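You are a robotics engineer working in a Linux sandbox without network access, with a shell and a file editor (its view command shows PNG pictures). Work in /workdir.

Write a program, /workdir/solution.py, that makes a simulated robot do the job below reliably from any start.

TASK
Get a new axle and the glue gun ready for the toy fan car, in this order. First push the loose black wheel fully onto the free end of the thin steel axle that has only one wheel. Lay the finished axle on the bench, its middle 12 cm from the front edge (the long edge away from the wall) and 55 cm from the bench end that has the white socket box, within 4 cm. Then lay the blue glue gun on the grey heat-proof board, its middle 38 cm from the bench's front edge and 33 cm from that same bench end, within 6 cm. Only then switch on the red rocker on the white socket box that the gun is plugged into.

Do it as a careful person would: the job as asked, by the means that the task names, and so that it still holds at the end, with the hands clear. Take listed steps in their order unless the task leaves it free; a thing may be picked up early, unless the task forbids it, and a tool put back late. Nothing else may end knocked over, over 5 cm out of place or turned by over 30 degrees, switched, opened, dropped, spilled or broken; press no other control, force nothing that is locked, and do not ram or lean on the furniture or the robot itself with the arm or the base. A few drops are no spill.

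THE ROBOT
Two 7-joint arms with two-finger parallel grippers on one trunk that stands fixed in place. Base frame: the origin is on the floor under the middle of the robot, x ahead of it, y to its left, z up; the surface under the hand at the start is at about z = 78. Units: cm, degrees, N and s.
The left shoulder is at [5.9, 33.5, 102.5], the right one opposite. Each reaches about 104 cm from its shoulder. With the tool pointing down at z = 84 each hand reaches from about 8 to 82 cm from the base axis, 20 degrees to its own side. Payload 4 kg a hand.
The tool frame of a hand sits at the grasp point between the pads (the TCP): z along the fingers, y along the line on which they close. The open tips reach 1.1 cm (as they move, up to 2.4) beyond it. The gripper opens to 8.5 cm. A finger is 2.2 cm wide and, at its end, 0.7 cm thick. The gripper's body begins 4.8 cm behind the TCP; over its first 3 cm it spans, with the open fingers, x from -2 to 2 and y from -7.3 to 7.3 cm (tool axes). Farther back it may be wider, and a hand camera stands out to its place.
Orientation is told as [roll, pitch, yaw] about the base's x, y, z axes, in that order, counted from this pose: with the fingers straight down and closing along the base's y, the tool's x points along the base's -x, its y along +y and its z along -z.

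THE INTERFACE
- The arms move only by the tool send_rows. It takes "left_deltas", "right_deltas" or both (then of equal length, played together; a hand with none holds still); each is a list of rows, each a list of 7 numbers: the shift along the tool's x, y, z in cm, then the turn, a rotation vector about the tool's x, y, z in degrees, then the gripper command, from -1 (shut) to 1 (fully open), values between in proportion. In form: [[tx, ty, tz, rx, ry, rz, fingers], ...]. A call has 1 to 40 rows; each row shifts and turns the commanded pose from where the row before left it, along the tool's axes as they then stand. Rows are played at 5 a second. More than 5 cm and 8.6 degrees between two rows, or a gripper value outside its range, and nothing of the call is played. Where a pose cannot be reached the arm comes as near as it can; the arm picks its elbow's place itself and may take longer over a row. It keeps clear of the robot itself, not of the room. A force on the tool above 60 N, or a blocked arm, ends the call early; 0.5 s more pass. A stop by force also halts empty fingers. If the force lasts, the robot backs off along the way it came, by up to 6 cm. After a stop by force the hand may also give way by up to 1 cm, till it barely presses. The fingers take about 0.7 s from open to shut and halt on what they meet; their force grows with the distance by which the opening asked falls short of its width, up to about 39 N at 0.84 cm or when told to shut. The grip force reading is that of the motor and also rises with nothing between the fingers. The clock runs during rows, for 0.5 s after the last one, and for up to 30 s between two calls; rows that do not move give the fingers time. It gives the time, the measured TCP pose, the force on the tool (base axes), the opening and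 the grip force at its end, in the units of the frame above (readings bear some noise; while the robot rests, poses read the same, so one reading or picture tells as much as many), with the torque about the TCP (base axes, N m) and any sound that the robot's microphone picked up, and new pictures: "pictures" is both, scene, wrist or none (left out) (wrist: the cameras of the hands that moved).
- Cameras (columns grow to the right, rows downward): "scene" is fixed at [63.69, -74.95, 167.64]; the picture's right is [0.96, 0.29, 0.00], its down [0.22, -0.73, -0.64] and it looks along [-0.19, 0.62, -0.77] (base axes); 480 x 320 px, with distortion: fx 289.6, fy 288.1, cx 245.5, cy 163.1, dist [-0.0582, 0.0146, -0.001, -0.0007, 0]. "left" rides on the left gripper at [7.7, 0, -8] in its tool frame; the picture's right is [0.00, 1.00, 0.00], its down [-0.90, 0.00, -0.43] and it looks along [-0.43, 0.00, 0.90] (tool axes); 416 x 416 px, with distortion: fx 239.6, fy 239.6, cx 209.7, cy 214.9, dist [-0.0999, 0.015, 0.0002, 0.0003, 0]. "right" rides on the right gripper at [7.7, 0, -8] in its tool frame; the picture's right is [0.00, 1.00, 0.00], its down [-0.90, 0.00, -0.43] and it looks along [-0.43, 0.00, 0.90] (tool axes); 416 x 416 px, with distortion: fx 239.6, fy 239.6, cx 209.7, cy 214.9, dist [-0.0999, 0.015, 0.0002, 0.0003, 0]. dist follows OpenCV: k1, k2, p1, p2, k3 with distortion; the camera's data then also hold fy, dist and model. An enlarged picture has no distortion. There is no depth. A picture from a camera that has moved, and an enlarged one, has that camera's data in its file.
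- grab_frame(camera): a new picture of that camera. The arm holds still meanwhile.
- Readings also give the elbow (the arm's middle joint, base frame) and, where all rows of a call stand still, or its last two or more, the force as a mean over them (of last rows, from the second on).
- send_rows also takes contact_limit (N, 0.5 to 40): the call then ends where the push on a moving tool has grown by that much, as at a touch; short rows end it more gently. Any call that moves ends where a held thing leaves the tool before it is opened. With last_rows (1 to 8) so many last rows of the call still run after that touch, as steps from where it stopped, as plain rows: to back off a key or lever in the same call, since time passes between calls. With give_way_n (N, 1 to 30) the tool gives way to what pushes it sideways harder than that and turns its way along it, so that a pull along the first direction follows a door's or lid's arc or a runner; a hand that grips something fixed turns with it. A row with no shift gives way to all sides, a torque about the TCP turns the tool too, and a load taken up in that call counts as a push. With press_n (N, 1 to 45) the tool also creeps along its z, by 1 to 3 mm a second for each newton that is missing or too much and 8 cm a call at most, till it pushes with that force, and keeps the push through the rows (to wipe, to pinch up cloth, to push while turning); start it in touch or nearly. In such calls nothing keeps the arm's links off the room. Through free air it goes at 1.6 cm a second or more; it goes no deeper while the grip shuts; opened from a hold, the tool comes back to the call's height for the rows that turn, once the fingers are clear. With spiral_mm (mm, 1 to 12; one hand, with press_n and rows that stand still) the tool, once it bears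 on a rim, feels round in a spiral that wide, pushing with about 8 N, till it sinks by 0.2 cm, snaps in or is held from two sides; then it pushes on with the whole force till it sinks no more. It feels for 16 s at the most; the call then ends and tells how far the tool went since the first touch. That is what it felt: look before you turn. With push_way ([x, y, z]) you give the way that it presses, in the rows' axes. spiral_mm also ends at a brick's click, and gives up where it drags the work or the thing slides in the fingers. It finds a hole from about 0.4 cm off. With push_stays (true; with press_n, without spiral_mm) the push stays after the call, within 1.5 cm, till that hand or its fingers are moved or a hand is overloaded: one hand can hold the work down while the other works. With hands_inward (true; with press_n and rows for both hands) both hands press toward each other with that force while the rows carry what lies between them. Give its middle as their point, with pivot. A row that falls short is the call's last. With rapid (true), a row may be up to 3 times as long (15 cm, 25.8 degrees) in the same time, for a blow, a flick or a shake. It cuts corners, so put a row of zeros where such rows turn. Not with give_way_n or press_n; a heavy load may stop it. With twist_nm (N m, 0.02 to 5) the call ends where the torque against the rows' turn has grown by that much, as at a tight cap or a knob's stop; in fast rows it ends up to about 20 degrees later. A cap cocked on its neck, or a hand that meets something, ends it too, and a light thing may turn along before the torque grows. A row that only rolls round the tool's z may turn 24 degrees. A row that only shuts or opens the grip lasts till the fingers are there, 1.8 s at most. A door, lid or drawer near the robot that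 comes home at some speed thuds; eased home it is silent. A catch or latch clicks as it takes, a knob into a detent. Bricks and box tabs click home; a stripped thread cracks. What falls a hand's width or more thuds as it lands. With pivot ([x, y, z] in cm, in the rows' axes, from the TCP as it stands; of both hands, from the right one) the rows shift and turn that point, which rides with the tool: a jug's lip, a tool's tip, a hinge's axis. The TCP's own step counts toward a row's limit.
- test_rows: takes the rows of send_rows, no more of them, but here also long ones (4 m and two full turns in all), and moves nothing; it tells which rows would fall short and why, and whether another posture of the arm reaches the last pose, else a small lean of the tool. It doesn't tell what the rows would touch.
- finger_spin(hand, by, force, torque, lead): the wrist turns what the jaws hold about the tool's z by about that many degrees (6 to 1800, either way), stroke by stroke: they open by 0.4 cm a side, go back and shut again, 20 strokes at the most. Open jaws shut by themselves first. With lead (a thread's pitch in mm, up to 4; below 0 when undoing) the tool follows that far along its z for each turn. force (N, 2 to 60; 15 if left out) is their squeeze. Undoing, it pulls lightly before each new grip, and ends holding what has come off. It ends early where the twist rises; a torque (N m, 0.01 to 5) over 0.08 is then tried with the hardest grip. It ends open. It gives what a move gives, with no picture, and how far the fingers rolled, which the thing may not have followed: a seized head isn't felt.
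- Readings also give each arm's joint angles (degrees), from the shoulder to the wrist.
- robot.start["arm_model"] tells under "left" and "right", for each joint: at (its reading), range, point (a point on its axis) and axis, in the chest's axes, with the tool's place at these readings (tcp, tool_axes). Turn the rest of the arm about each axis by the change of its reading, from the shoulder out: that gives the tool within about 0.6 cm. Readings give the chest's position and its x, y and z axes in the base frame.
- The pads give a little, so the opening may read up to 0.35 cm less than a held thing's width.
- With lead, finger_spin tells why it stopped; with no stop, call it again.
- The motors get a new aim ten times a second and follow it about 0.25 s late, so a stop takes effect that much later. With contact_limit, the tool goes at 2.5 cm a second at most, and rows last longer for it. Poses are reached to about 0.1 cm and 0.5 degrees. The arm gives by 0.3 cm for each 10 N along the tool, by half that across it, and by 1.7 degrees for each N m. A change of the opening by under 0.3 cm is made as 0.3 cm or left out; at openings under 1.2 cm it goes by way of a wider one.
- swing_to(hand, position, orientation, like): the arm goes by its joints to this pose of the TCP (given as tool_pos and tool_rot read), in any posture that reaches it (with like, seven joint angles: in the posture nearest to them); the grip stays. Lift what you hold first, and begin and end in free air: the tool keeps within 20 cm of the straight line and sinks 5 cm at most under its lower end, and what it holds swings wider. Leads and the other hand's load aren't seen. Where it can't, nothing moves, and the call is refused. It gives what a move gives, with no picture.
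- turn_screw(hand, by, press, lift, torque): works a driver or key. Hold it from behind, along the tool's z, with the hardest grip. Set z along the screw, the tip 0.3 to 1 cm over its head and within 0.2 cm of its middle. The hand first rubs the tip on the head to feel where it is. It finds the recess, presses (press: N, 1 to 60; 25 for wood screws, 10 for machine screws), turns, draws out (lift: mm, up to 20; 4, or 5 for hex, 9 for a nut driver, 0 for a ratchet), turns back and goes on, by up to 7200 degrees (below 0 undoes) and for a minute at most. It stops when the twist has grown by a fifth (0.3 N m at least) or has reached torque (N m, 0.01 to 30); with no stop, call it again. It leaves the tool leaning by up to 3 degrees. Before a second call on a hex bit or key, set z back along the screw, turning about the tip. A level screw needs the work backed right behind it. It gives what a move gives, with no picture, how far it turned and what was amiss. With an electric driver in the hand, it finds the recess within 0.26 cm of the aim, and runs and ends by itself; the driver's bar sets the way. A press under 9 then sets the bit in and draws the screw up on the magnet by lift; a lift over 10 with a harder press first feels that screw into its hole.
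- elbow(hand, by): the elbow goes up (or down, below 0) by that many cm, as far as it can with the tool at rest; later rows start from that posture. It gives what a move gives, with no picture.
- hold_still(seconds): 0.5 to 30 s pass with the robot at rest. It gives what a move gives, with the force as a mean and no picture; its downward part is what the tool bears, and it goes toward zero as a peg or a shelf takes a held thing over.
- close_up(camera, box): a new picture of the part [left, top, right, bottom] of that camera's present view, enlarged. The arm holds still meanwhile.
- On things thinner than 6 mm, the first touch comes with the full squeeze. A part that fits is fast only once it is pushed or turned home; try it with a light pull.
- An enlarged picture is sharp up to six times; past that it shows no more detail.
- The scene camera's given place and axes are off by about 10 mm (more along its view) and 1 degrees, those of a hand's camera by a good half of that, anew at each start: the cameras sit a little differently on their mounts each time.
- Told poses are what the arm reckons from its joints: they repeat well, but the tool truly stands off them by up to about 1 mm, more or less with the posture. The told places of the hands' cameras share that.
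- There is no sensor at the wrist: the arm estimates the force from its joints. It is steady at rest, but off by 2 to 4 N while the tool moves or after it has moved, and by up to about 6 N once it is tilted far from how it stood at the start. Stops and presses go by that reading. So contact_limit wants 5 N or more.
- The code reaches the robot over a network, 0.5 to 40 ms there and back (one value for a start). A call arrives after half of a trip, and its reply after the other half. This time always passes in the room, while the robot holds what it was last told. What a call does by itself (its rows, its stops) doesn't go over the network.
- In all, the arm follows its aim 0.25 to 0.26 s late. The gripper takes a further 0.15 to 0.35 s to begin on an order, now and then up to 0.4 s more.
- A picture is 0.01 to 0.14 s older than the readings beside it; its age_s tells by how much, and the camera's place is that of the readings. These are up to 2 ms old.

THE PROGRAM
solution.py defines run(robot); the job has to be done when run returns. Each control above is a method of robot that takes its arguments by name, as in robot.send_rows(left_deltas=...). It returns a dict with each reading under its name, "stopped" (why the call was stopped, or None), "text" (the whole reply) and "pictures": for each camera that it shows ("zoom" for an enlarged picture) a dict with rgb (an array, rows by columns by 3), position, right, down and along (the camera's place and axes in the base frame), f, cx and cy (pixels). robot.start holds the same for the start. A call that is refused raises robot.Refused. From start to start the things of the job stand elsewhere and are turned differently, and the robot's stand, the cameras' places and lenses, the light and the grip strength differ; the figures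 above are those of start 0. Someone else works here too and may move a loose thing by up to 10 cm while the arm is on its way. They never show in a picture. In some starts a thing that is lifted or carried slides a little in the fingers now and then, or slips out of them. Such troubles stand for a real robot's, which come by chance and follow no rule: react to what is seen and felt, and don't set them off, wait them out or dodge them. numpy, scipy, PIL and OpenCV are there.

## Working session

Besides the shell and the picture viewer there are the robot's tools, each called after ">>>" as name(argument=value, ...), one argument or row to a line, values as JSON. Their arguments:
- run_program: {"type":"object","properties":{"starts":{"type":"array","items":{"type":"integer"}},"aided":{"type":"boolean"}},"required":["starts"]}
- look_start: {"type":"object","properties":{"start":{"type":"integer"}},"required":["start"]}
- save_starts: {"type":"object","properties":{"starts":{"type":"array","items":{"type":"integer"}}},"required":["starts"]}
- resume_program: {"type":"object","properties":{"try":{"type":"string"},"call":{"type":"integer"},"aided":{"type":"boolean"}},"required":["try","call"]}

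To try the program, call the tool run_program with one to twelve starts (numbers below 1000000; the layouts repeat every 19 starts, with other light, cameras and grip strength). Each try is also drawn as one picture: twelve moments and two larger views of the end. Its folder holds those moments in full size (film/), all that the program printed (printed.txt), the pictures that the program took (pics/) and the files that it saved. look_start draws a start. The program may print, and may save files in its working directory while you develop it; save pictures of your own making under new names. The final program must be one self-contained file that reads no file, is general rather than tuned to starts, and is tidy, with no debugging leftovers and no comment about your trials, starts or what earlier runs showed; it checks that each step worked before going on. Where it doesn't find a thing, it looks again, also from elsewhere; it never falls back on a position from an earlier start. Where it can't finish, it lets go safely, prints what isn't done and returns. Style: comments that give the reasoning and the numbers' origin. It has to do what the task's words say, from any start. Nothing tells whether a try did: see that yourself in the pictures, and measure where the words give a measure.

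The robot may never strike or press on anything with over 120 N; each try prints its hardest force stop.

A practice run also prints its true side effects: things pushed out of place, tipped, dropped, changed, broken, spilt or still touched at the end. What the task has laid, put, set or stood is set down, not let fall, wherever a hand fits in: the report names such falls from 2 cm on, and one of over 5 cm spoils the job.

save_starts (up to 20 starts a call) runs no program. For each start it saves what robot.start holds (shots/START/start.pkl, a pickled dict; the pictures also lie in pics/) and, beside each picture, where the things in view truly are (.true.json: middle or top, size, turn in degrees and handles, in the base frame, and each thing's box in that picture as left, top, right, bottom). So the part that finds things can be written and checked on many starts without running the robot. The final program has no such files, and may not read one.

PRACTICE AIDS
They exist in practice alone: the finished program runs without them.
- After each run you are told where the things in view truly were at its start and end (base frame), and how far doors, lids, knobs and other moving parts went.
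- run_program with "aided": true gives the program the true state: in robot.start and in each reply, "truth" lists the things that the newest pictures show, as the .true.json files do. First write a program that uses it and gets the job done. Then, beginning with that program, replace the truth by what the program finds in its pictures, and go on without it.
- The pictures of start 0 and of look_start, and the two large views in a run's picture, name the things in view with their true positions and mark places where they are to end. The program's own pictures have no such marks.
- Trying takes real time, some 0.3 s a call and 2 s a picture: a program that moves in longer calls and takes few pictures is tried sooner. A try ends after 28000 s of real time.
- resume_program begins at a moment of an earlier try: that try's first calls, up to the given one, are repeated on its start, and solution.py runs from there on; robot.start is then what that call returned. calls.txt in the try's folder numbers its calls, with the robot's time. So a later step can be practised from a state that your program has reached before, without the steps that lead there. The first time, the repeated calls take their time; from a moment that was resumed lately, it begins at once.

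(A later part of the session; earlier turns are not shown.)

```bash
cd /workdir && cat dev/p5_job.py
```

```text
# ---------------------------------------------------------------- the job

def survey(arm):
    """Calibrates the arm's camera over the bench and gives its highest view."""
    for farther in (0, 5):
        pictures = []
        for x, y, z, heading in ((30, 22, 110, 0), (38, 10, 96, 0), (42, 14, 98, 180), (38, 8, 95, 90)):
            arm.move((x + farther, arm.sign * y, z), arm.sign * heading)
            pictures.append(arm.look().picture)
        mount = find_mount(pictures, (40 + farther, arm.sign * 12))
        log('mount', mount)  #DBG
        if mount is not None:
            arm.mount = mount
            break
    return View(pictures[0], arm.mount)


def seek_bench(arm, view):
    for place in ((25, 28, 116), (36, 14, 116), None):
        bench = find_bench(view)
        # The right end is the one with the socket box.
        rocker = bench and find_rocker(view, bench.point(42, 20), 28, 0.15)
        if rocker:
            return bench, rocker[0]
        if place:
            arm.move(place, 0)
            view = arm.look()
    raise Trouble("the bench's edges or the socket box were not found")


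def seek_wheel(arm, bench, with_axle, near):
    """Looks the front half of the bench over for the loose wheel or the one on the axle."""
    for aside in (0, -22, 22, -44):
        arm.move((bench.point(13, 0)[0], np.clip(near[1] + aside, -50, 20), 106), 20 * arm.sign)
        view = arm.look()
        spots = [spot for spot in dark_spots(view, bench) if bench.measure(spot)[0] < 34]
        for spot in sorted(spots, key=lambda spot: np.linalg.norm(spot - near))[:4]:
            wheel = fit_wheel(arm.close_up(spot, 8), spot)
            if wheel and wheel.has_axle == with_axle:
                return wheel
    raise Trouble("the axle was not found" if with_axle else "the loose wheel was not found")


def grip_heading(arm, wheel, misses):
    """A standing wheel is taken across its tread with the axle in the camera's view.

    A lying one can be taken from any side, so after a miss another side is tried.
    """
    if wheel.lying:
        return arm.sign * (90, 30, 150)[misses % 3]
    return 165 * arm.sign + wrap(bearing(wheel.axis) - 165 * arm.sign)


def pick_wheel(arm, bench, with_axle, near):
    """Takes a wheel by its tread and lifts it clear of the bench."""
    wheel, misses = None, 0
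    for _ in range(10):
        arm.set_gap(WIDEST_GAP)
        wheel = wheel or seek_wheel(arm, bench, with_axle, near)
        near, heading = wheel.centre, grip_heading(arm, wheel, misses)
        arm.move((*near[:2], BENCH_Z + 7), heading)
        # It may have been moved meanwhile, so it is looked at again from just above.
        wheel = fit_wheel(arm.close_up(near + 2 * wheel.has_axle * wheel.axis, 6), near)
        log('wheel', near, wheel and (wheel.centre, wheel.axis, wheel.has_axle))  #DBG
        if wheel is None or wheel.has_axle != with_axle:
            wheel = None
            continue
        off_heading = wrap(grip_heading(arm, wheel, misses) - heading)
        if np.linalg.norm(wheel.centre - near) > 1 or abs(off_heading) > 8:
            continue
        heading += off_heading
        place = np.r_[wheel.centre[:2], BENCH_Z + FINGERTIP + 0.2 if wheel.lying else wheel.centre[2] + 1.3]
        arm.grip = 0.25
        arm.move(place + 3.5 * UP, heading)
        if not arm.move(place, heading, pace=0.5, contact_limit=8):
            arm.set_gap(0)
            if holds_wheel(arm):
                arm.move(place + 2.5 * UP, heading, pace=1)
                if holds_wheel(arm):
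                    return wheel
        log('missed', arm.gap, arm.readings['stopped'])  #DBG
        let_go(arm)
        wheel, misses = None, misses + 1
    raise Trouble("a wheel could not be picked up")


def let_go(arm):
    """Opens just enough to come free, and draws back along the fingers."""
    arm.set_gap(min(max(arm.gap, 3) + 1.8, WIDEST_GAP))
    arm.move(arm.place - 6 * arm.axes[:, 2], lean=arm.lean, pace=1.5)


def set_down(arm):
    """Lowers what the hand holds until it rests, and lets go."""
    arm.move((*arm.place[:2], BENCH_Z + 1.5), lean=arm.lean, pace=0.3, contact_limit=6)
    let_go(arm)


def stand_aside(arm, bench):
    """Clears the middle of the bench for the other hand; a load stays low, so that it cannot fall far."""
    if holds_wheel(arm):
        arm.move(bench.point(13, 45 - 28 * arm.sign) + 5.5 * UP, 90 + 180 * arm.sign, pace=3)
    else:
        arm.move(arm.place + 8 * UP, lean=arm.lean)
        arm.park()


def assemble(left, right, bench):
    """Ends with the finished axle in the left hand; gives the joint, which knows how it lies there."""
    for _ in range(6):
        if not holds_wheel(right):
            pick_wheel(right, bench, False, bench.point(10, 45))
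            stand_aside(right, bench)
        if not holds_wheel(left):
            pick_wheel(left, bench, True, bench.point(10, 35))
        left.move(JOIN_PLACE + 1.5 * UP, 270, pace=3)
        joint, lost = Joint(left, right), False
        try:
            if joint.join():
                truths(left, right)  #DBG
                let_go(right)
                right.park()
                return joint
        except Lost:
            log('LOST', left.gap, right.gap)  #DBG
            lost = True
        right.move(right.place - 3 * right.axes[:, 2], lean=right.lean, pace=0.5)
        for arm in (right, left):
            stand_aside(arm, bench)
            # With both parts still held, the grips may be at fault, so they are taken anew.
            if not lost:
                set_down(arm)
                arm.park()
    raise Trouble("the wheel could not be pushed on")


def see_axle(arm, near):
    """The middle of the axle with both its wheels near a place, or None."""
    view = arm.close_up(near + WHEEL_RADIUS * UP, 7)
    first = fit_wheel(view, near + WHEEL_RADIUS * UP - AXLE_LENGTH / 2 * way(arm.heading))
    second = first and first.has_axle and fit_wheel(view, first.centre + AXLE_LENGTH * first.axis)
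    log('axle', first and first.centre, second and (second.centre, np.linalg.norm(second.centre - first.centre)))  #DBG
    if not second or abs(np.linalg.norm(second.centre - first.centre) - AXLE_LENGTH) > 0.5:
        return None
    return (first.centre + second.centre) / 2


def lay_axle(arm, bench, centre, along):
    """Sets the axle down level; `centre` is the held wheel's middle and `along` the axle's way, in the hand."""
    axes = tool_axes(270)
    axes = turn(swing_between(axes @ along, way(270))) @ axes
    heading, lean = heading_and_lean(axes, 270)
    place = bench.point(*AXLE_GOAL) + WHEEL_RADIUS * UP - axes @ (centre + AXLE_LENGTH / 2 * along)
    if holds_wheel(arm):
        arm.move(place + 1.8 * UP, heading, lean, pace=2)
    if holds_wheel(arm):
        # A slide in the fingers changes the height, so the touch ends the way down.
        arm.move(place - 1.0 * UP, heading, lean, pace=0.15, contact_limit=5)
    log('laid', arm.place - place, arm.gap, bool(arm.readings['stopped']))  #DBG
    let_go(arm)


def check_axle(arm, bench):
    """Sees that the axle lies at its place, and lays it again if it has fallen or rolled."""
    goal = bench.point(*AXLE_GOAL)
    for _ in range(5):
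        arm.set_gap(WIDEST_GAP)
        arm.move(goal + 10 * UP - 3 * way(270), 270)
        middle = see_axle(arm, goal)
        if middle is not None and np.linalg.norm((middle - goal)[:2]) < 2.5:
            arm.park()
            return
        pick_wheel(arm, bench, True, goal)
        lay_axle(arm, bench, np.array([0, 0, 1.3]), np.array([-1.0, 0, 0]))
    raise Trouble("the axle does not lie at its place")


def seek_gun(arm, bench, first_view=0):
    arm.set_gap(WIDEST_GAP)
    for from_front, from_end in np.roll(GUN_VIEWS, -first_view, axis=0):
        arm.move(bench.point(from_front, from_end) + 28 * UP, -10, (0, -15, 0))
        gun = find_gun(arm.look(), bench.point(from_front + 5, from_end), 28)
        if gun:
            return gun
    raise Trouble("the glue gun was not found")


def gun_grip(arm, gun):
    """(place, heading, lean) for the handle below the trigger, leaning out no more than the reach needs."""
    handle = np.r_[gun.point(GUN_GRASP)[:2], BENCH_Z + 1.3]
    heading = -130 + (gun.angle + 90 + 130 + 90) % 180 - 90
    outward = unit((handle - SHOULDER * (1, arm.sign, 1)) * (1, 1, 0))
    for degrees in range(40):
        lean = degrees * np.cross(outward, UP)
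        axes = tool_axes(heading, lean)
        # The lowest corner of the half-open fingertips stays 2 mm over the bench.
        place = handle - 1.1 * axes[:, 2]
        place[2] = BENCH_Z + 0.2 + 2.9 * abs(axes[2, 1]) + 1.1 * abs(axes[2, 0]) - 2.2 * axes[2, 2]
        if arm.reaches(place, axes):
            return place, heading, lean
    raise Trouble("the glue gun lies out of reach")


def holds_gun(arm):
    return 2.0 < arm.gap < 3.4


def stayed(gun, before):
    return gun and np.linalg.norm(gun.middle - before.middle) < 1.5 and abs(wrap(gun.angle - before.angle)) < 8


def pick_gun(arm, bench, gun):
    """Takes the gun by its handle; gives it as it lay."""
    for attempt in range(8):
        gun = gun or seek_gun(arm, bench)
        place, heading, lean = gun_grip(arm, gun)
        fingers = tool_axes(heading, lean)[:, 2]
        arm.move(place - 11 * fingers, heading, lean)
        before, gun = gun, find_gun(arm.look(), gun.middle, 12)
        log('gun', before.middle, before.angle, gun and (gun.middle, gun.angle, gun.side), heading, lean)  #DBG
        if not stayed(gun, before):
            continue
        place, near_heading, lean = gun_grip(arm, gun)
        heading += (near_heading - heading + 90) % 180 - 90
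        # A last look, in case it was moved meanwhile. From so near, the fingers may hide too much of it.
        arm.move(place - 6 * fingers, heading, lean)
        still = find_gun(arm.look(), gun.middle, 12)
        log('gun still', still and still.point(GUN_GRASP) - gun.point(GUN_GRASP))  #DBG
        if not stayed(still, gun) and attempt < 3:
            arm.move(place - 11 * fingers, heading, lean)
            gun = still or gun
            continue
        arm.set_gap(4.6)
        if not arm.move(place, heading, lean, pace=0.5, contact_limit=10):
            arm.set_gap(0)
            if holds_gun(arm):
                return gun
        log('missed gun', arm.gap, arm.readings['stopped'])  #DBG
        let_go(arm)
        gun = None
    raise Trouble("the glue gun could not be picked up")


def gun_rest(arm, bench, gun, rocker):
    """(place, heading, lean) of the hand that lays the gun flat at its goal, with the least turn."""
    handle = np.r_[gun.point(GUN_GRASP)[:2], BENCH_Z + 1.3]
    in_hand = arm.to_own(handle)
    # The flat pads have turned the handle's sides parallel to them: level pads make a level gun.
    closing = arm.axes[:, 1]
    levelled = turn(swing_between(closing, unit(closing * (1, 1, 0)))) @ arm.axes
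    goal = bench.point(*GUN_GOAL)
    nearer = unit((SHOULDER * (1, arm.sign, 1) - goal) * (1, 1, 0))
    choices = [(by, shift) for by in range(-180, 181, 10) for shift in (0, 1, 2)]
    for by, shift in sorted(choices, key=lambda choice: abs(choice[0]) + 25 * choice[1]):
        laid = Gun(goal + shift * nearer + 1.3 * UP, gun.angle + by, gun.side)
        axes = turn(by * UP) @ levelled
        place = laid.point(GUN_GRASP) - axes @ in_hand
        heading, lean = heading_and_lean(axes, arm.heading + by)
        # The socket box reaches 4.5 cm to either side of its rocker.
        clear = bench.measure(laid.point(GUN_EXTREMES))[1].min() > bench.measure(rocker)[1] + 6
        if clear and -290 < heading < 0 and arm.reaches(place + 4 * UP, axes):
            log('rest', by, shift, heading, lean)  #DBG
            return place, heading, lean
    raise Trouble("the gun's goal is out of reach")


def move_gun(arm, bench, rocker):
    goal, gun = bench.point(*GUN_GOAL), None
    for _ in range(5):
        gun = pick_gun(arm, bench, gun)
        place, heading, lean = gun_rest(arm, bench, gun, rocker)
        # Low, but over the tray of glue sticks. It is turned only near the board, away from taller things.
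        lifted = arm.place + 4.5 * UP - 1.5 * unit(arm.place * (1, 1, 0))
        legs = ((lifted, arm.heading, arm.lean, 1), ((lifted + place + 4 * UP) / 2, arm.heading, arm.lean / 2, 2),
                (place + 4 * UP, heading, lean, 2))
        for leg in legs:
            if holds_gun(arm):
                arm.move(*leg)
        if holds_gun(arm):
            arm.move(place - 1.5 * UP, heading, lean, pace=0.3, contact_limit=6)
        log('gun set', arm.place - place, arm.gap, arm.readings['stopped'])  #DBG
        let_go(arm)
        gun = seek_gun(arm, bench, first_view=1)
        log('gun lies', gun.middle - goal)  #DBG
        if np.linalg.norm((gun.middle - goal)[:2]) < 4:
            arm.park()
            return
    raise Trouble("the glue gun could not be laid on the board")


def see_rocker(arm, bench, near):
    """(middle, way to the raised half), from the bench's front, where the rocker shows its flank."""
    arm.set_gap(WIDEST_GAP)
    for back in (2, 5, -1):
        arm.move(near - back * bench.inward + 12 * UP, bearing(bench.inward))
        view = arm.look()
        rough = find_rocker(view, near, 12, 0.1)
        rocker = rough and find_rocker(arm.close_up(rough[0], 4), rough[0], 3.4, 0.03)
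        if rocker:
            return rocker
    raise Trouble("the red rocker was not found")


def switch_on(arm, bench, near):
    """Presses the raised half down with the shut fingertips; then the other half must stand up."""
    middle, on_side = see_rocker(arm, bench, near)
    for force in (10, 16, 24):
        arm.set_gap(0)
        over = middle + 1.0 * on_side + FINGERTIP * UP
        arm.move(over + 2.5 * UP, bearing(on_side) % 180)
        arm.move(over - 1.2 * UP, pace=0.15, contact_limit=force)
        log('pressed', arm.place, middle, on_side, [l for l in arm.readings['text'].split('\n') if 'heard' in l])  #DBG
        arm.move(over + 4 * UP, pace=1.5)
        middle, raised = see_rocker(arm, bench, middle)
        if raised @ on_side < 0:
            arm.park()
            return
    raise Trouble("the rocker did not switch")


def run(robot):
    readings = dict(robot.start)
    left, right = Arm(robot, "left", readings), Arm(robot, "right", readings)
    to_do = ["push the wheel on", "lay the axle at its place", "lay the glue gun on the board", "switch the socket on"]
    try:
        for arm in (right, left):
            arm.swing(PARK * (1, arm.sign, 1), 30 * arm.sign, READY_JOINTS)
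        bench, rocker = seek_bench(left, survey(left))
        log('bench', bench.corner, bearing(bench.inward), rocker)  #DBG
        left.park()
        survey(right)
        joint = assemble(left, right, bench)
        to_do.pop(0)
        lay_axle(left, bench, joint.centre, unit(joint.tip - joint.centre))
        check_axle(left, bench)
        to_do.pop(0)
        move_gun(right, bench, rocker)
        to_do.pop(0)
        # The gun's cord has swept over the bench since the axle was last seen.
        check_axle(left, bench)
        switch_on(left, bench, rocker)
    except (Trouble, robot.Refused) as trouble:
        print(f"Stopped, because {trouble}. Not done: {'; '.join(to_do)}.")
        for arm in (right, left):
            if arm.grip == -1 and arm.gap > 1:
                set_down(arm)
            arm.move(arm.place + 8 * UP, lean=arm.lean)
            arm.park()
```

```bash
cd /workdir && cat dev/p0_head.py dev/p1_view.py dev/p2_arm.py
```

```text
from itertools import combinations

import cv2
import numpy as np
from scipy import ndimage
from scipy.optimize import least_squares, minimize
from scipy.spatial.transform import Rotation

BENCH_Z = 78.0
UP = np.array([0.0, 0.0, 1.0])
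FINGERS_DOWN = np.diag([-1.0, 1.0, -1.0])
NO_LEAN = np.zeros(3)
STILL = np.zeros(6)
WIDEST_GAP = 8.5


def unit(v):
    return v / np.linalg.norm(v, axis=-1, keepdims=True)


def turn(degrees):
    """The rotation matrix of a rotation vector."""
    return Rotation.from_rotvec(degrees, degrees=True).as_matrix()


def wrap(degrees):
    return (degrees + 180) % 360 - 180


def bearing(v):
    return np.degrees(np.arctan2(v[1], v[0]))


def way(degrees):
    """The level unit vector of a bearing."""
    return turn(degrees * UP)[:, 0]


def swing_between(first, second):
    """The rotation vector of the shortest turn from one unit vector to another."""
    hinge = np.cross(first, second)
    size = np.linalg.norm(hinge)
    return hinge / max(size, 1e-9) * np.degrees(np.arctan2(size, first @ second))


def vertex(three):
    """Where the parabola through three neighbouring values peaks, counted from the middle one."""
    a, b, c = three
    return 0.5 * (a - c) / min(a - 2 * b + c, -1e-9)
WHEEL_RADIUS = 1.8
WHEEL_WIDTH = 1.0
GUN_Z = BENCH_Z + 1.6
GUN_OUTLINE = np.array([(4.7, -6.8), (4.9, -6.1), (4.4, -4.9), (2.9, -4.0), (0.2, -3.9), (-1.3, -2.9), (-2.4, -0.8),
                        (-2.7, 2.1), (-2.3, 4.9), (-3.4, 5.9), (-4.4, 5.8), (-5.5, 4.0), (-4.8, -2.3), (-6.6, -4.1),
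                        (-7.0, -6.2), (-6.7, -7.3), (-5.3, -7.6), (-5.1, -5.9), (-3.5, -5.8), (-3.0, -7.6), (2.5, -7.6)])
GUN_TRIGGER = np.array([-1.0, -1.2])
ROCKER_Z = BENCH_Z + 3.6
PARK = np.array([34.0, 32.0, 108.0])
SHOULDER = np.array([5.9, 33.5, 102.5])
WRIST_TO_TCP = 31.0
WRIST_REACH = 72.3
READY_JOINTS = [-20, 15, -45, 92, 12, 84, 120]
FINGERTIP = 2.25
AXLE_LENGTH = 6.4
BESIDE_HOLE = np.array([0.0, -0.55, 0.0])
HOLE_DEPTH = 0.5
AXLE_GOAL = 12, 55
GUN_GOAL = 38, 33
GUN_GRASP = np.array([-4.0, 2.0])
GUN_EXTREMES = np.array([(-13.0, -5.8), (7.0, -5.9), (5.8, -1.6), (-5.5, 7.5), (-6.8, -7.0)])
JOIN_PLACE = np.array([37.0, 2.0, 81.5])
JOIN_WAY = turn([-22, 0, 0]) @ (0, -1, 0)
RIM_RADIUS = 1.19
GUN_VIEWS = (45, 62), (30, 45), (45, 80), (25, 75), (40, 45)
class View:
    """One picture with its camera; `mount` corrects the told camera pose (in the camera's axes)."""

    def __init__(self, picture, mount=np.zeros(6)):
        self.picture = picture
        self.rgb = picture["rgb"]
        told = np.c_[picture["right"], picture["down"], picture["along"]]
        self.axes = told @ turn(mount[3:])
        self.place = np.array(picture["position"]) + told @ mount[:3]
        # cx and cy count from a pixel's corner, array indices from its middle.
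        self.lens = np.array([[picture["f"], 0, picture["cx"] - 0.5],
                              [0, picture.get("fy", picture["f"]), picture["cy"] - 0.5], [0, 0, 1.0]])
        self.dist = np.array(picture.get("dist", np.zeros(5)), float)

    def pixel(self, points):
        """Pixels of base-frame points; far outside the picture for those behind or beside the lens."""
        p = (np.asarray(points, float) - self.place) @ self.axes
        depth = np.maximum(p[..., 2], 1e-6)
        x, y = p[..., 0] / depth, p[..., 1] / depth
        k1, k2, p1, p2, k3 = self.dist
        r2 = np.minimum(x * x + y * y, 3.0)
        k = 1 + r2 * (k1 + r2 * (k2 + r2 * k3))
        xd = x * k + 2 * p1 * x * y + p2 * (r2 + 2 * x * x)
        yd = y * k + 2 * p2 * x * y + p1 * (r2 + 2 * y * y)
        return np.stack([xd, yd], -1) * self.lens.diagonal()[:2] + self.lens[:2, 2]

    def ray(self, pixels):
        pixels = np.asarray(pixels, float)
        flat = cv2.undistortPoints(pixels.reshape(-1, 1, 2), self.lens, self.dist).reshape(-1, 2)
        return unit(np.c_[flat, np.ones(len(flat))] @ self.axes.T).reshape(pixels.shape[:-1] + (3,))

    def on_plane(self, pixels, point, normal=UP):
        ray = self.ray(pixels)
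        return self.place + ray * (((point - self.place) @ normal) / (ray @ normal))[..., None]

    def at_height(self, pixels, z):
        return self.on_plane(pixels, z * UP)

    def sample(self, image, points):
        """The image's values at a 2-D array of base-frame points (0 outside the picture)."""
        px = np.clip(self.pixel(points), -1e4, 1e4).astype(np.float32)
        return cv2.remap(image, px[..., 0], px[..., 1], cv2.INTER_LINEAR)

    def free_part(self):
        """1 where a whole hand-camera picture shows the room and not the open gripper."""
        mask = np.ones(self.rgb.shape[:2], np.float32)
        mask[:2] = mask[:, :2] = mask[:, -2:] = 0
        if "dist" in self.picture:
            rows, columns = np.indices(mask.shape)
            # Slopes of the rays that can meet the fingers and the palm, with room for the mounting error.
            down = (rows - self.lens[1, 2]) / self.lens[1, 1]
            aside = np.abs(columns - self.lens[0, 2]) / self.lens[0, 0]
            mask[(down > 0.12) & (aside > 0.25 + 0.18 * down) & (aside < 0.47 + 0.9 * down) | (down > 0.65)] = 0
        return mask


class Plan:
    """A flat grid of points, level unless axes are given, on which pictures are redrawn without perspective."""

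    def __init__(self, middle, half, step, axes=np.eye(3)):
        half = np.broadcast_to(half, 2)
        self.step, self.axes = step, axes[:, :2]
        self.corner = np.asarray(middle, float) - self.axes @ half
        self.shape = tuple((2 * half / step).round().astype(int) + 1)
        self.points = self.point(np.moveaxis(np.indices(self.shape), 0, -1))

    def point(self, cell):
        return self.corner + self.step * np.asarray(cell) @ self.axes.T

    def draw(self, view):
        """(colours, mask of what the view shows)"""
        return (view.sample(view.rgb.astype(np.float32), self.points),
                view.sample(view.free_part(), self.points) > 0.99)


def find_mount(pictures, middle):
    """How a hand camera really sits, from views of the same bench top with the hand turned.

    Redrawn from above, all views must show the wood grain in the same place. Patches are matched
    between them, and the mount is the shift and turn that brings the matches together.
    """
    plan = Plan((*middle, BENCH_Z), (20, 26), 0.1)
    mount, misfit = np.zeros(6), np.inf
    for reach in (28, 6):    # search radius in mm: twice the stated mounting error, then what is left
        views = [View(p, mount) for p in pictures]
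        grains = []
        for view in views:
            colours, seen = plan.draw(view)
            grey = np.log(colours.mean(2) + 10)
            grains.append((cv2.GaussianBlur(grey, (0, 0), 1) - cv2.GaussianBlur(grey, (0, 0), 5), seen))
        matches = []
        for i, j in combinations(range(len(views)), 2):
            cells = match_patches(*grains[i], *grains[j], reach)
            if len(cells):
                matches.append((i, views[i].pixel(plan.point(cells[:, :2])),
                                j, views[j].pixel(plan.point(cells[:, 2:]))))
        if sum(len(m[1]) for m in matches) < 30:
            return None

        def gaps(trial):
            v = [View(p, trial) for p in pictures]
            return np.concatenate([(v[i].at_height(a, BENCH_Z) - v[j].at_height(b, BENCH_Z))[:, :2]
                                   for i, a, j, b in matches]).ravel()

        for scale in (0.5, 0.1):    # wrong matches, and things that stand above the bench, count ever less
            mount = least_squares(lambda m: np.r_[gaps(m), 0.05 * m], mount, loss="cauchy", f_scale=scale).x
        misfit = np.median(np.abs(gaps(mount)))
    return mount if misfit < 0.15 else None


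def match_patches(first, first_seen, second, second_seen, reach, half=20):
    """Rows of (cell in first, cell in second) for the 4 cm patches that both drawings show alike."""
    found = []
    wide = half + reach
    for r in range(wide, first.shape[0] - wide, half):
        for c in range(wide, first.shape[1] - wide, half):
            patch = np.s_[r - half:r + half + 1, c - half:c + half + 1]
            if not (first_seen[patch].all() and second_seen[patch].all()):
                continue
            score = cv2.matchTemplate(second[r - wide:r + wide + 1, c - wide:c + wide + 1], first[patch],
                                      cv2.TM_CCOEFF_NORMED)
            i, j = np.unravel_index(score.argmax(), score.shape)
            if score[i, j] > 0.5 and 0 < i < 2 * reach and 0 < j < 2 * reach:
                found.append((r, c, r + i - reach + vertex(score[i - 1:i + 2, j]),
                              c + j - reach + vertex(score[i, j - 1:j + 2])))
    return np.array(found)




class Trouble(Exception):
    """A step that cannot be finished."""


def tool_axes(heading, lean=NO_LEAN):
    """The tool's axes after a turn about the vertical and then a lean (a level rotation vector)."""
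    return turn(lean) @ turn(heading * UP) @ FINGERS_DOWN


def heading_and_lean(axes, near_heading):
    """The reverse of tool_axes."""
    lean = swing_between(-UP, axes[:, 2])
    level = turn(-lean) @ axes @ FINGERS_DOWN
    return near_heading + wrap(bearing(level[:, 0]) - near_heading), lean


class Arm:
    """One arm with its gripper and camera. Headings run on past 180, so that the wrist never winds up."""

    def __init__(self, robot, side, readings):
        self.robot, self.side, self.readings = robot, side, readings
        self.sign = 1 if side == "left" else -1
        self.grip, self.aimed_heading, self.mount, self.last_look = 1.0, 0.0, np.zeros(6), None

    def read(self, name):
        return np.array(self.readings[f"{self.side}_{name}"], float)

    @property
    def place(self):
        return self.read("tool_pos")

    @property
    def axes(self):
        return Rotation.from_euler("xyz", self.read("tool_rot"), degrees=True).as_matrix() @ FINGERS_DOWN

    @property
    def gap(self):
        return float(self.read("finger_gap"))

    @property
    def heading(self):
        return heading_and_lean(self.axes, self.aimed_heading)[0]

    @property
    def lean(self):
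        return heading_and_lean(self.axes, self.aimed_heading)[1]

    def to_base(self, own):
        return self.place + self.axes @ own

    def to_own(self, point):
        return (point - self.place) @ self.axes

    def call(self, control, **arguments):
        """Runs a control of the robot; gives why it was stopped, or None."""
        reply = getattr(self.robot, control)(**arguments)
        self.readings.update(reply)
        return reply["stopped"]

    def play(self, steps, **options):
        """Plays rows of shift and turn in the tool's axes, with the present grip."""
        rows = [[*map(float, step), self.grip] for step in steps]
        for first in range(0, len(rows), 40):
            stopped = self.call("send_rows", **{f"{self.side}_deltas": rows[first:first + 40]}, **options)
            self.aimed_heading = self.heading
            if stopped:
                return stopped
        return None

    def path(self, place, heading, lean, pace):
        """Steps along a straight line, `pace` cm at most in each."""
        start = np.r_[self.place, self.heading, self.lean]
        change = np.r_[place, heading, lean] - start
        rotation = abs(change[3]) + np.linalg.norm(change[4:])
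        count = int(np.ceil(max(np.linalg.norm(change[:3]) / pace, rotation / min(4.0, 2 * pace), 1)))
        poses = [(p[:3], tool_axes(p[3], p[4:])) for p in start + np.outer(np.linspace(0, 1, count + 1), change)]
        return [np.r_[a.T @ (q - p), Rotation.from_matrix(a.T @ b).as_rotvec(degrees=True)]
                for (p, a), (q, b) in zip(poses, poses[1:])]

    def move(self, place, heading=None, lean=NO_LEAN, pace=4.0, **options):
        heading = self.heading if heading is None else heading
        return self.play(self.path(place, heading, lean, pace) + [STILL], **options)

    def swing(self, place, heading, like):
        """Goes by the joints, which leaves the elbow in a known posture."""
        self.call("swing_to", hand=self.side, position=[float(v) for v in place],
                  orientation=[0.0, 0.0, float(wrap(heading))], like=like)
        self.aimed_heading = heading

    def set_gap(self, cm):
        self.grip = float(np.clip(2 * cm / WIDEST_GAP - 1, -1, 1))
        self.play([STILL] * 2)

    def park(self):
        self.move(PARK * (1, self.sign, 1), 60 * self.sign)

    def reaches(self, place, axes):
        return np.linalg.norm(place - WRIST_TO_TCP * axes[:, 2] - SHOULDER * (1, self.sign, 1)) < WRIST_REACH

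    def look(self):
        view = View(self.robot.grab_frame(camera=self.side)["pictures"][self.side], self.mount)
        self.last_look = view, self.place, self.axes
        return view

    def close_up(self, point, radius):
        """An enlarged view of `radius` cm around a point, six times at most."""
        # The camera rides on the hand, so any earlier whole picture tells where the point now shows.
        whole, place, axes = self.last_look
        point = place + axes @ self.to_own(point)
        size = whole.rgb.shape[0]
        half = int(np.clip(radius * whole.lens[0, 0] / np.linalg.norm(point - whole.place), size / 12, size / 2))
        column, row = np.clip(whole.pixel(point), half, size - half).astype(int).tolist()
        reply = self.robot.close_up(camera=self.side, box=[column - half, row - half, column + half, row + half])
        return View(reply["pictures"]["zoom"], self.mount)
```

```bash
cd /workdir && cat dev/p3_find.py
```

```text
# ---------------------------------------------------------------- finding things

class Bench:
    """The bench's front corner at the robot's left, and the ways to the wall and along the front edge."""

    def __init__(self, corner, angle):
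        self.corner, self.inward, self.along = corner, way(angle), way(angle - 90)

    def point(self, from_front, from_end):
        return self.corner + from_front * self.inward + from_end * self.along

    def measure(self, points):
        """(distance from the front edge, distance from the end)"""
        return (points - self.corner) @ self.inward, (points - self.corner) @ self.along


def find_bench(view):
    """Two edges at a right angle, outside which the picture is much darker and greyer than the wood."""
    red, green = view.rgb[..., 0].astype(np.float32), view.rgb[..., 1].astype(np.float32)
    woodiness = np.log(np.maximum(3 * red - 2 * green, 10))
    plan = Plan((35, 30, BENCH_Z), (30, 40), 0.2)
    middle = plan.points.mean((0, 1))
    best = None
    for angle in np.arange(-15, 15.1, 0.5):
        points = middle + (plan.points - middle) @ turn(angle * UP).T
        wood, seen = view.sample(woodiness, points), view.sample(view.free_part(), points) > 0.99
        # The step across 0.8 cm; capped, so that a long edge beats a short stark one.
        rise = np.clip(wood[4:] - wood[:-4], 0, 0.6) * (seen[4:] & seen[:-4])
        fall = np.clip(wood[:, :-4] - wood[:, 4:], 0, 0.6) * (seen[:, 4:] & seen[:, :-4])
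        front = ndimage.gaussian_filter1d(rise[:, 50:200].mean(1), 1.5)
        row = front.argmax()
        end = ndimage.gaussian_filter1d(fall[row:row + 125].mean(0), 1.5)
        score = min(front.max(), end.max()), front.max() + end.max()
        if best is None or score[1] > best[0][1]:
            best = score, Bench(points[row + 2, end.argmax() + 2], angle)
    return best[1] if best[0][0] > 0.25 else None


def contrasts(rgb, wheel_pixels):
    """How much darker and how much greyer than its surroundings each pixel is, each up to 1."""
    colours = cv2.GaussianBlur(rgb.astype(np.float32), (0, 0), max(wheel_pixels / 100, 0.5))
    red = colours[..., 0]
    warmth = (red - colours[..., 2]) / (colours.sum(2) + 10)

    def around(image):    # the median over two wheel widths, which a wheel cannot sway
        scale = 12 / wheel_pixels
        small = cv2.resize(image, None, fx=scale, fy=scale, interpolation=cv2.INTER_AREA)
        return cv2.resize(ndimage.median_filter(small, 27), image.shape[::-1])

    usual = around(warmth)
    return 1 - red / np.maximum(around(red), 1), np.clip((usual - warmth) / np.maximum(usual, 0.08), -1, 1)


def tyre_blobs(dark, grey, wheel_pixels):
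    """The pixels (row, column) of each patch of tyre colour. Shadows are not grey, and glare is not dark."""
    mask = (dark + 0.5 * np.maximum(grey, 0) > 0.55).astype(np.uint8)
    brush = cv2.getStructuringElement(cv2.MORPH_ELLIPSE, (2 * max(int(wheel_pixels / 16), 1) + 1,) * 2)
    mask = cv2.morphologyEx(cv2.morphologyEx(mask, cv2.MORPH_CLOSE, brush), cv2.MORPH_OPEN, brush)
    labels, count = ndimage.label(mask)
    return [np.argwhere(labels == label) for label in range(1, count + 1)]


def dark_spots(view, bench):
    """Places on the bench with something black of about a wheel's size."""
    plan = Plan(bench.point(24, 50) + UP, (28, 50), 0.2)
    colours, seen = plan.draw(view)
    from_front, from_end = bench.measure(plan.points)
    seen &= (from_front > 0.5) & (from_end > 0.5)
    if not seen.any():
        return []
    colours[~seen] = np.median(colours[seen], 0)
    size = 2 * WHEEL_RADIUS / plan.step
    spots = []
    for cells in tyre_blobs(*contrasts(colours, size), size):
        length = 2 * cv2.minEnclosingCircle(cells.astype(np.float32))[1] * plan.step
        # From above a wheel covers 3.6 cm2 standing and 10.2 cm2 lying; slanted views add to that.
        if 2.0 < len(cells) * plan.step ** 2 < 18 and 2.6 < length < 6.5:
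            spots.append(plan.point(cells.mean(0)))
    return spots


def circle(centre, axis, radius, count=48):
    first = unit(np.cross(axis, np.eye(3)[np.abs(axis).argmin()]))
    angles = np.linspace(0, 2 * np.pi, count, endpoint=False)[:, None]
    return centre + radius * (np.cos(angles) * first + np.sin(angles) * np.cross(axis, first))


def tyre_points(centre, axis):
    """Both edges of the tread and both rounded shoulders."""
    return np.concatenate([circle(centre + side * out * axis, axis, radius) for side in (-1, 1)
                           for out, radius in ((0.36, WHEEL_RADIUS), (WHEEL_WIDTH / 2, 1.6))])


class Wheel:
    """A wheel at rest. With an axle, `axis` points from the wheel along it."""

    def __init__(self, centre, axis, has_axle):
        self.centre, self.axis, self.has_axle = centre, axis, has_axle
        self.lying = axis[2] > 0.9


def fit_wheel(view, near):
    """The lying or standing wheel whose outline fits the black thing nearest to a place, or None."""
    per_cm = view.lens[0, 0] / ((near - view.place) @ view.axes[:, 2])
    size = 2 * WHEEL_RADIUS * per_cm
    dark, grey = contrasts(view.rgb, size)
    blobs = [b[:, ::-1] for b in tyre_blobs(dark, grey, size) if 1.5 < len(b) / per_cm ** 2 < 20]
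    if not blobs:
        return None
    blob = min(blobs, key=lambda b: np.linalg.norm(b.mean(0) - view.pixel(near)))
    ways = circle(np.zeros(3), UP, 1, 36)[:, :2].T
    outline = (blob @ ways).max(0) + 0.5

    def pose(values):
        if len(values) == 2:
            return np.r_[values, BENCH_Z + WHEEL_WIDTH / 2], UP
        return np.r_[values[:2], BENCH_Z + WHEEL_RADIUS], way(values[2] * 30)

    def misses(values):
        return ((view.pixel(tyre_points(*pose(values))) @ ways).max(0) - outline) / per_cm

    guess = view.at_height(blob.mean(0), BENCH_Z + 1)[:2]
    fit = min((least_squares(misses, start, loss="soft_l1", f_scale=0.05)
               for start in (guess, np.r_[guess, 0], np.r_[guess, 2], np.r_[guess, 4])), key=lambda f: f.cost)
    if np.abs(fit.fun).mean() > 0.1:
        return None
    centre, axis = pose(fit.x)
    axle = None if len(fit.x) == 2 else find_axle(view, dark, grey, centre, axis)
    return Wheel(centre, axis if axle is None else axle, axle is not None)


def find_axle(view, dark, grey, centre, axis):
    """The level way from a standing wheel along which a thin steel line runs, or None."""
    best, best_way = 0.2, None
    lengths = np.linspace(2.2, 5.6, 30)[:, None]
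    for angle in bearing(axis) + np.add.outer([0, 180], np.arange(-15, 15.1, 0.5)).ravel():
        along, across = way(angle), way(angle + 90)
        strips = centre + lengths * along + np.array([-0.3, -0.04, 0.04, 0.3])[:, None, None] * across
        steel = view.sample(grey, strips) - view.sample(dark, strips)
        ridge = np.median(steel[1:3].mean(0) - steel[[0, 3]].max(0))
        if ridge > best:
            best, best_way = ridge, along
    return best_way


def find_hole(view, near, axes):
    """The pixel of the black hole in the hub, on a wheel face near a place (axes: z is the face's normal)."""
    plan = Plan(near, 1.9, 0.015, axes)
    shade = np.log(plan.draw(view)[0].mean(2) + 6)
    core = cv2.GaussianBlur(shade, (0, 0), 0.045 / plan.step)
    # The hub's top surrounds the hole on all sides; a shadow or an edge has no such ring.
    ring = circle(np.zeros(3), UP, 0.18 / plan.step, 12)[:, :2]
    soft = cv2.GaussianBlur(shade, (0, 0), 0.03 / plan.step)
    around = np.sort([ndimage.shift(soft, step, order=1, mode="nearest") for step in ring], 0)
    score = around[:4].mean(0) - core
    row, column = np.unravel_index(score.argmax(), score.shape)
    if score[row, column] < 0.15:
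        return None
    cells = np.moveaxis(np.indices(score.shape), 0, -1)
    blackness = np.clip((around[4, row, column] + core[row, column]) / 2 - soft, 0, None)
    blackness *= np.linalg.norm(cells - (row, column), axis=-1) < 0.16 / plan.step
    return view.pixel(plan.point(ndimage.center_of_mass(blackness)))


def find_face(view, near, axes):
    """(hole, axes) of the held wheel's inner face, or None.

    The recess's rim rings the hole in the same plane: its size in the picture gives the distance, and
    its flattening the turn about the line on which the fingers close, the only turn that they allow.
    """
    pixel = find_hole(view, near, axes)
    if pixel is None:
        return None
    shade = cv2.GaussianBlur(np.log(view.rgb.astype(np.float32).mean(2) + 6), (0, 0), 1)
    distances = np.linalg.norm(near - view.place) + np.arange(-2.5, 2.5, 0.03)
    holes = view.place + distances[:, None] * view.ray(pixel)
    best = 0.03, None
    for tilt in np.arange(-20, 20.1, 0.5):
        face = turn(tilt * axes[:, 1]) @ axes
        ring = circle(np.zeros(3), face[:, 2], 1, 90)
        outside, inside = (view.sample(shade, holes[:, None] + (RIM_RADIUS + by) * ring) for by in (0.02, -0.02))
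        score = np.clip(outside - inside, -0.25, 0.25).mean(1)    # capped, so that the bright axle counts little
        if score.max() > best[0]:
            best = score.max(), (holes[score.argmax()], face)
    log('rim score', best[0])  #DBG
    return best[1]


def find_held_wheel(view, near, axes):
    """The pixel of the middle of the wheel between the fingers, seen against the wood, or None."""
    sight = unit(near - view.place)
    plan = Plan(near, (3.6, 0.5), 0.02, np.c_[np.cross(axes[:, 1], sight), axes[:, 1], sight])
    colours = plan.draw(view)[0]
    # Medians across the strip pass over the axle. Both ends of the strip show wood.
    red, warmth = np.median(colours[..., 0], 1), np.median(colours[..., 0] - colours[..., 2], 1)
    wood = np.r_[:25, -25:0]
    tyre = red / np.median(red[wood]) + warmth / max(np.median(warmth[wood]), 10) < 1.1
    labels, count = ndimage.label(ndimage.binary_closing(tyre, np.ones(15)))
    rows = max((np.flatnonzero(labels == label) for label in range(1, count + 1)), key=len, default=[])
    if not 2.0 < len(rows) * plan.step < 4.4:
        return None
    return view.pixel(plan.point((rows.mean(), (plan.shape[1] - 1) / 2)))


def find_tip(view, near, along):
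    """The pixel of the middle of the axle's end, seen bright in front of the black wheel."""
    sight = unit(near - view.place)
    across = unit(np.cross(sight, along))
    plan = Plan(near, (2.2, 1.2), 0.01, np.c_[np.cross(across, sight), across, sight])
    bright = np.sqrt(plan.draw(view)[0].mean(2))

    def patch(down, aside, length, width):    # the mean of a box, whose middle lies that far from each cell (in 0.1 mm)
        return np.roll(cv2.blur(bright, (width, length)), (-down, -aside), (0, 1))

    bar = np.minimum(patch(-20, 0, 30, 14), patch(-55, 0, 40, 14))
    score = bar - np.maximum.reduce([patch(-25, -22, 50, 12), patch(-25, 22, 50, 12), patch(18, 0, 20, 30)])
    score[:80] = score[-40:] = score[:, :30] = score[:, -30:] = 0
    row, column = np.unravel_index(score.argmax(), score.shape)
    if score[row, column] < 1.0:
        return None
    crosswise = bright[row - 35:row - 8, column - 25:column + 26].mean(0)
    lit = np.flatnonzero(crosswise > 0.65 * np.median(crosswise[np.r_[:8, -8:0]]) + 0.35 * crosswise.max())
    column += (lit[0] + lit[-1]) / 2 - 25
    lengthwise = bright[row - 25:row + 30, round(column) - 4:round(column) + 5].mean(1)
    row += np.argmin(ndimage.gaussian_filter1d(lengthwise, 2, order=1)) - 25
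    # Seen from behind, the outline ends with the far edge of the 2 mm end face.
    return view.pixel(plan.point((row - 0.1 * (sight @ along) / plan.step, column)))


class Gun:
    """The glue gun on its side: x towards the nozzle, y along the handle, from the middle of its extent."""

    def __init__(self, middle, angle, side):
        self.middle, self.angle, self.side = middle, angle, side
        self.axes = np.c_[way(angle), side * way(angle + 90)]

    def point(self, own):
        return self.middle + np.asarray(own) @ self.axes.T


def gun_probes(distance):
    """Points of the gun's plane that lie a distance inside, and as far outside, its blue outline."""
    step = 0.1
    body = cv2.fillPoly(np.zeros((200, 200), np.uint8), [(GUN_OUTLINE / step + 100).round().astype(np.int32)], 1)
    inward = ndimage.distance_transform_edt(body) - ndimage.distance_transform_edt(1 - body)
    return [(np.argwhere(np.abs(inward * step - d) < step / 2)[::2, ::-1] - 100) * step for d in (distance, -distance)]


def find_gun(view, near, reach):
    """The gun within `reach` cm of a place: blue inside its outline, not outside, with an orange trigger. Else None."""
    colours, free = view.rgb.astype(np.float32), view.free_part()
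    # Wood is about 0.15 in this measure, the trigger 0.35, the board 0 and the gun -0.15 (in glare) to -0.35.
    warmth = (colours[..., 0] - colours[..., 2]) / (colours.sum(2) + 10)
    blue = np.clip((-warmth - 0.04) / 0.08, 0, 1) * free
    plan = Plan((*near[:2], GUN_Z), reach + 10, 0.4)
    drawn = view.sample(blue, plan.points)
    inside, outside = gun_probes(0.6)
    best = 0, None
    for side in (1, -1):
        for angle in range(0, 360, 6):
            pattern = np.zeros((53, 53), np.float32)
            for probes, weight in ((inside, 1), (outside, -1)):
                cells = (Gun(np.zeros(3), angle, side).point(probes)[:, :2] / plan.step).round().astype(int) + 26
                np.add.at(pattern, tuple(cells.T), weight / len(probes))
            score = cv2.matchTemplate(drawn, pattern, cv2.TM_CCORR)
            if score.max() > best[0]:
                middle = plan.point(np.add(np.unravel_index(score.argmax(), score.shape), 26))
                best = score.max(), Gun(middle, angle, side)
    if best[0] < 0.4:
        return None
    rough = best[1]
    soft = cv2.GaussianBlur(blue, (0, 0), 0.2 * view.lens[0, 0] / np.linalg.norm(rough.middle - view.place))

    def posed(values):
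        return Gun(rough.middle + (*values[:2], 0), rough.angle + 10 * values[2], rough.side)

    def mean(image, gun, probes):
        return view.sample(image, gun.point(probes)[None]).mean()

    inner, outer = gun_probes(0.3)
    start = np.r_[np.zeros((1, 3)), 0.3 * np.eye(3)]
    gun = posed(minimize(lambda v: mean(soft, posed(v), outer) - mean(soft, posed(v), inner), start[0],
                         method="Nelder-Mead", options={"initial_simplex": start, "xatol": 0.01}).x)
    seen = mean(free, gun, inside)
    match = (mean(blue, gun, inside) - mean(blue, gun, outside)) / max(seen, 0.01)
    trigger = view.sample(warmth, gun.point(GUN_TRIGGER + circle(np.zeros(3), UP, 0.5, 8)[:, :2])[None]).max()
    log('gun fit', round(best[0], 2), round(seen, 2), round(match, 2), round(trigger, 2))  #DBG
    return gun if seen > 0.7 and match > 0.65 and trigger > 0.2 else None


def find_rocker(view, near, reach, step):
    """(middle, level way to the raised half) of a red 3 x 2 cm oblong on white, or None."""
    plan = Plan((*near[:2], ROCKER_Z), reach, step)
    colours, seen = plan.draw(view)
    redness = (colours[..., 0] - colours[..., 1]) / (colours.sum(2) + 10)    # wood 0.1, the rocker 0.3 to 0.5
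    labels, count = ndimage.label(ndimage.binary_opening((redness > 0.15) & seen, np.ones((3, 3))))
    for label in range(1, count + 1):
        blob = labels == label
        cells = np.argwhere(blob)
        centre, sides, angle = cv2.minAreaRect(cells.astype(np.float32))
        if not (1.5 < min(sides) * step < 3.2 and 2.4 < max(sides) * step < 4.4):
            continue
        away = ndimage.distance_transform_edt(~blob) * step
        ring = (away > 0.6) & (away < 1.2)
        if np.percentile(redness[ring], 80) > 0.07 or np.median(colours[ring, 1]) < 1.6 * np.median(colours[blob, 1]):
            continue
        lengthwise = way(angle if sides[0] > sides[1] else angle + 90)
        # Seen at a slant from the side, the raised half shows more of its flank and so looks wider.
        offsets = (cells - centre) @ lengthwise[:2] / max(sides)
        ends = [np.sum((offsets * sign > 0.15) & (offsets * sign < 0.42)) for sign in (1, -1)]
        return plan.point(centre), lengthwise * np.sign(ends[0] - ends[1] + 0.5)
    return None
```

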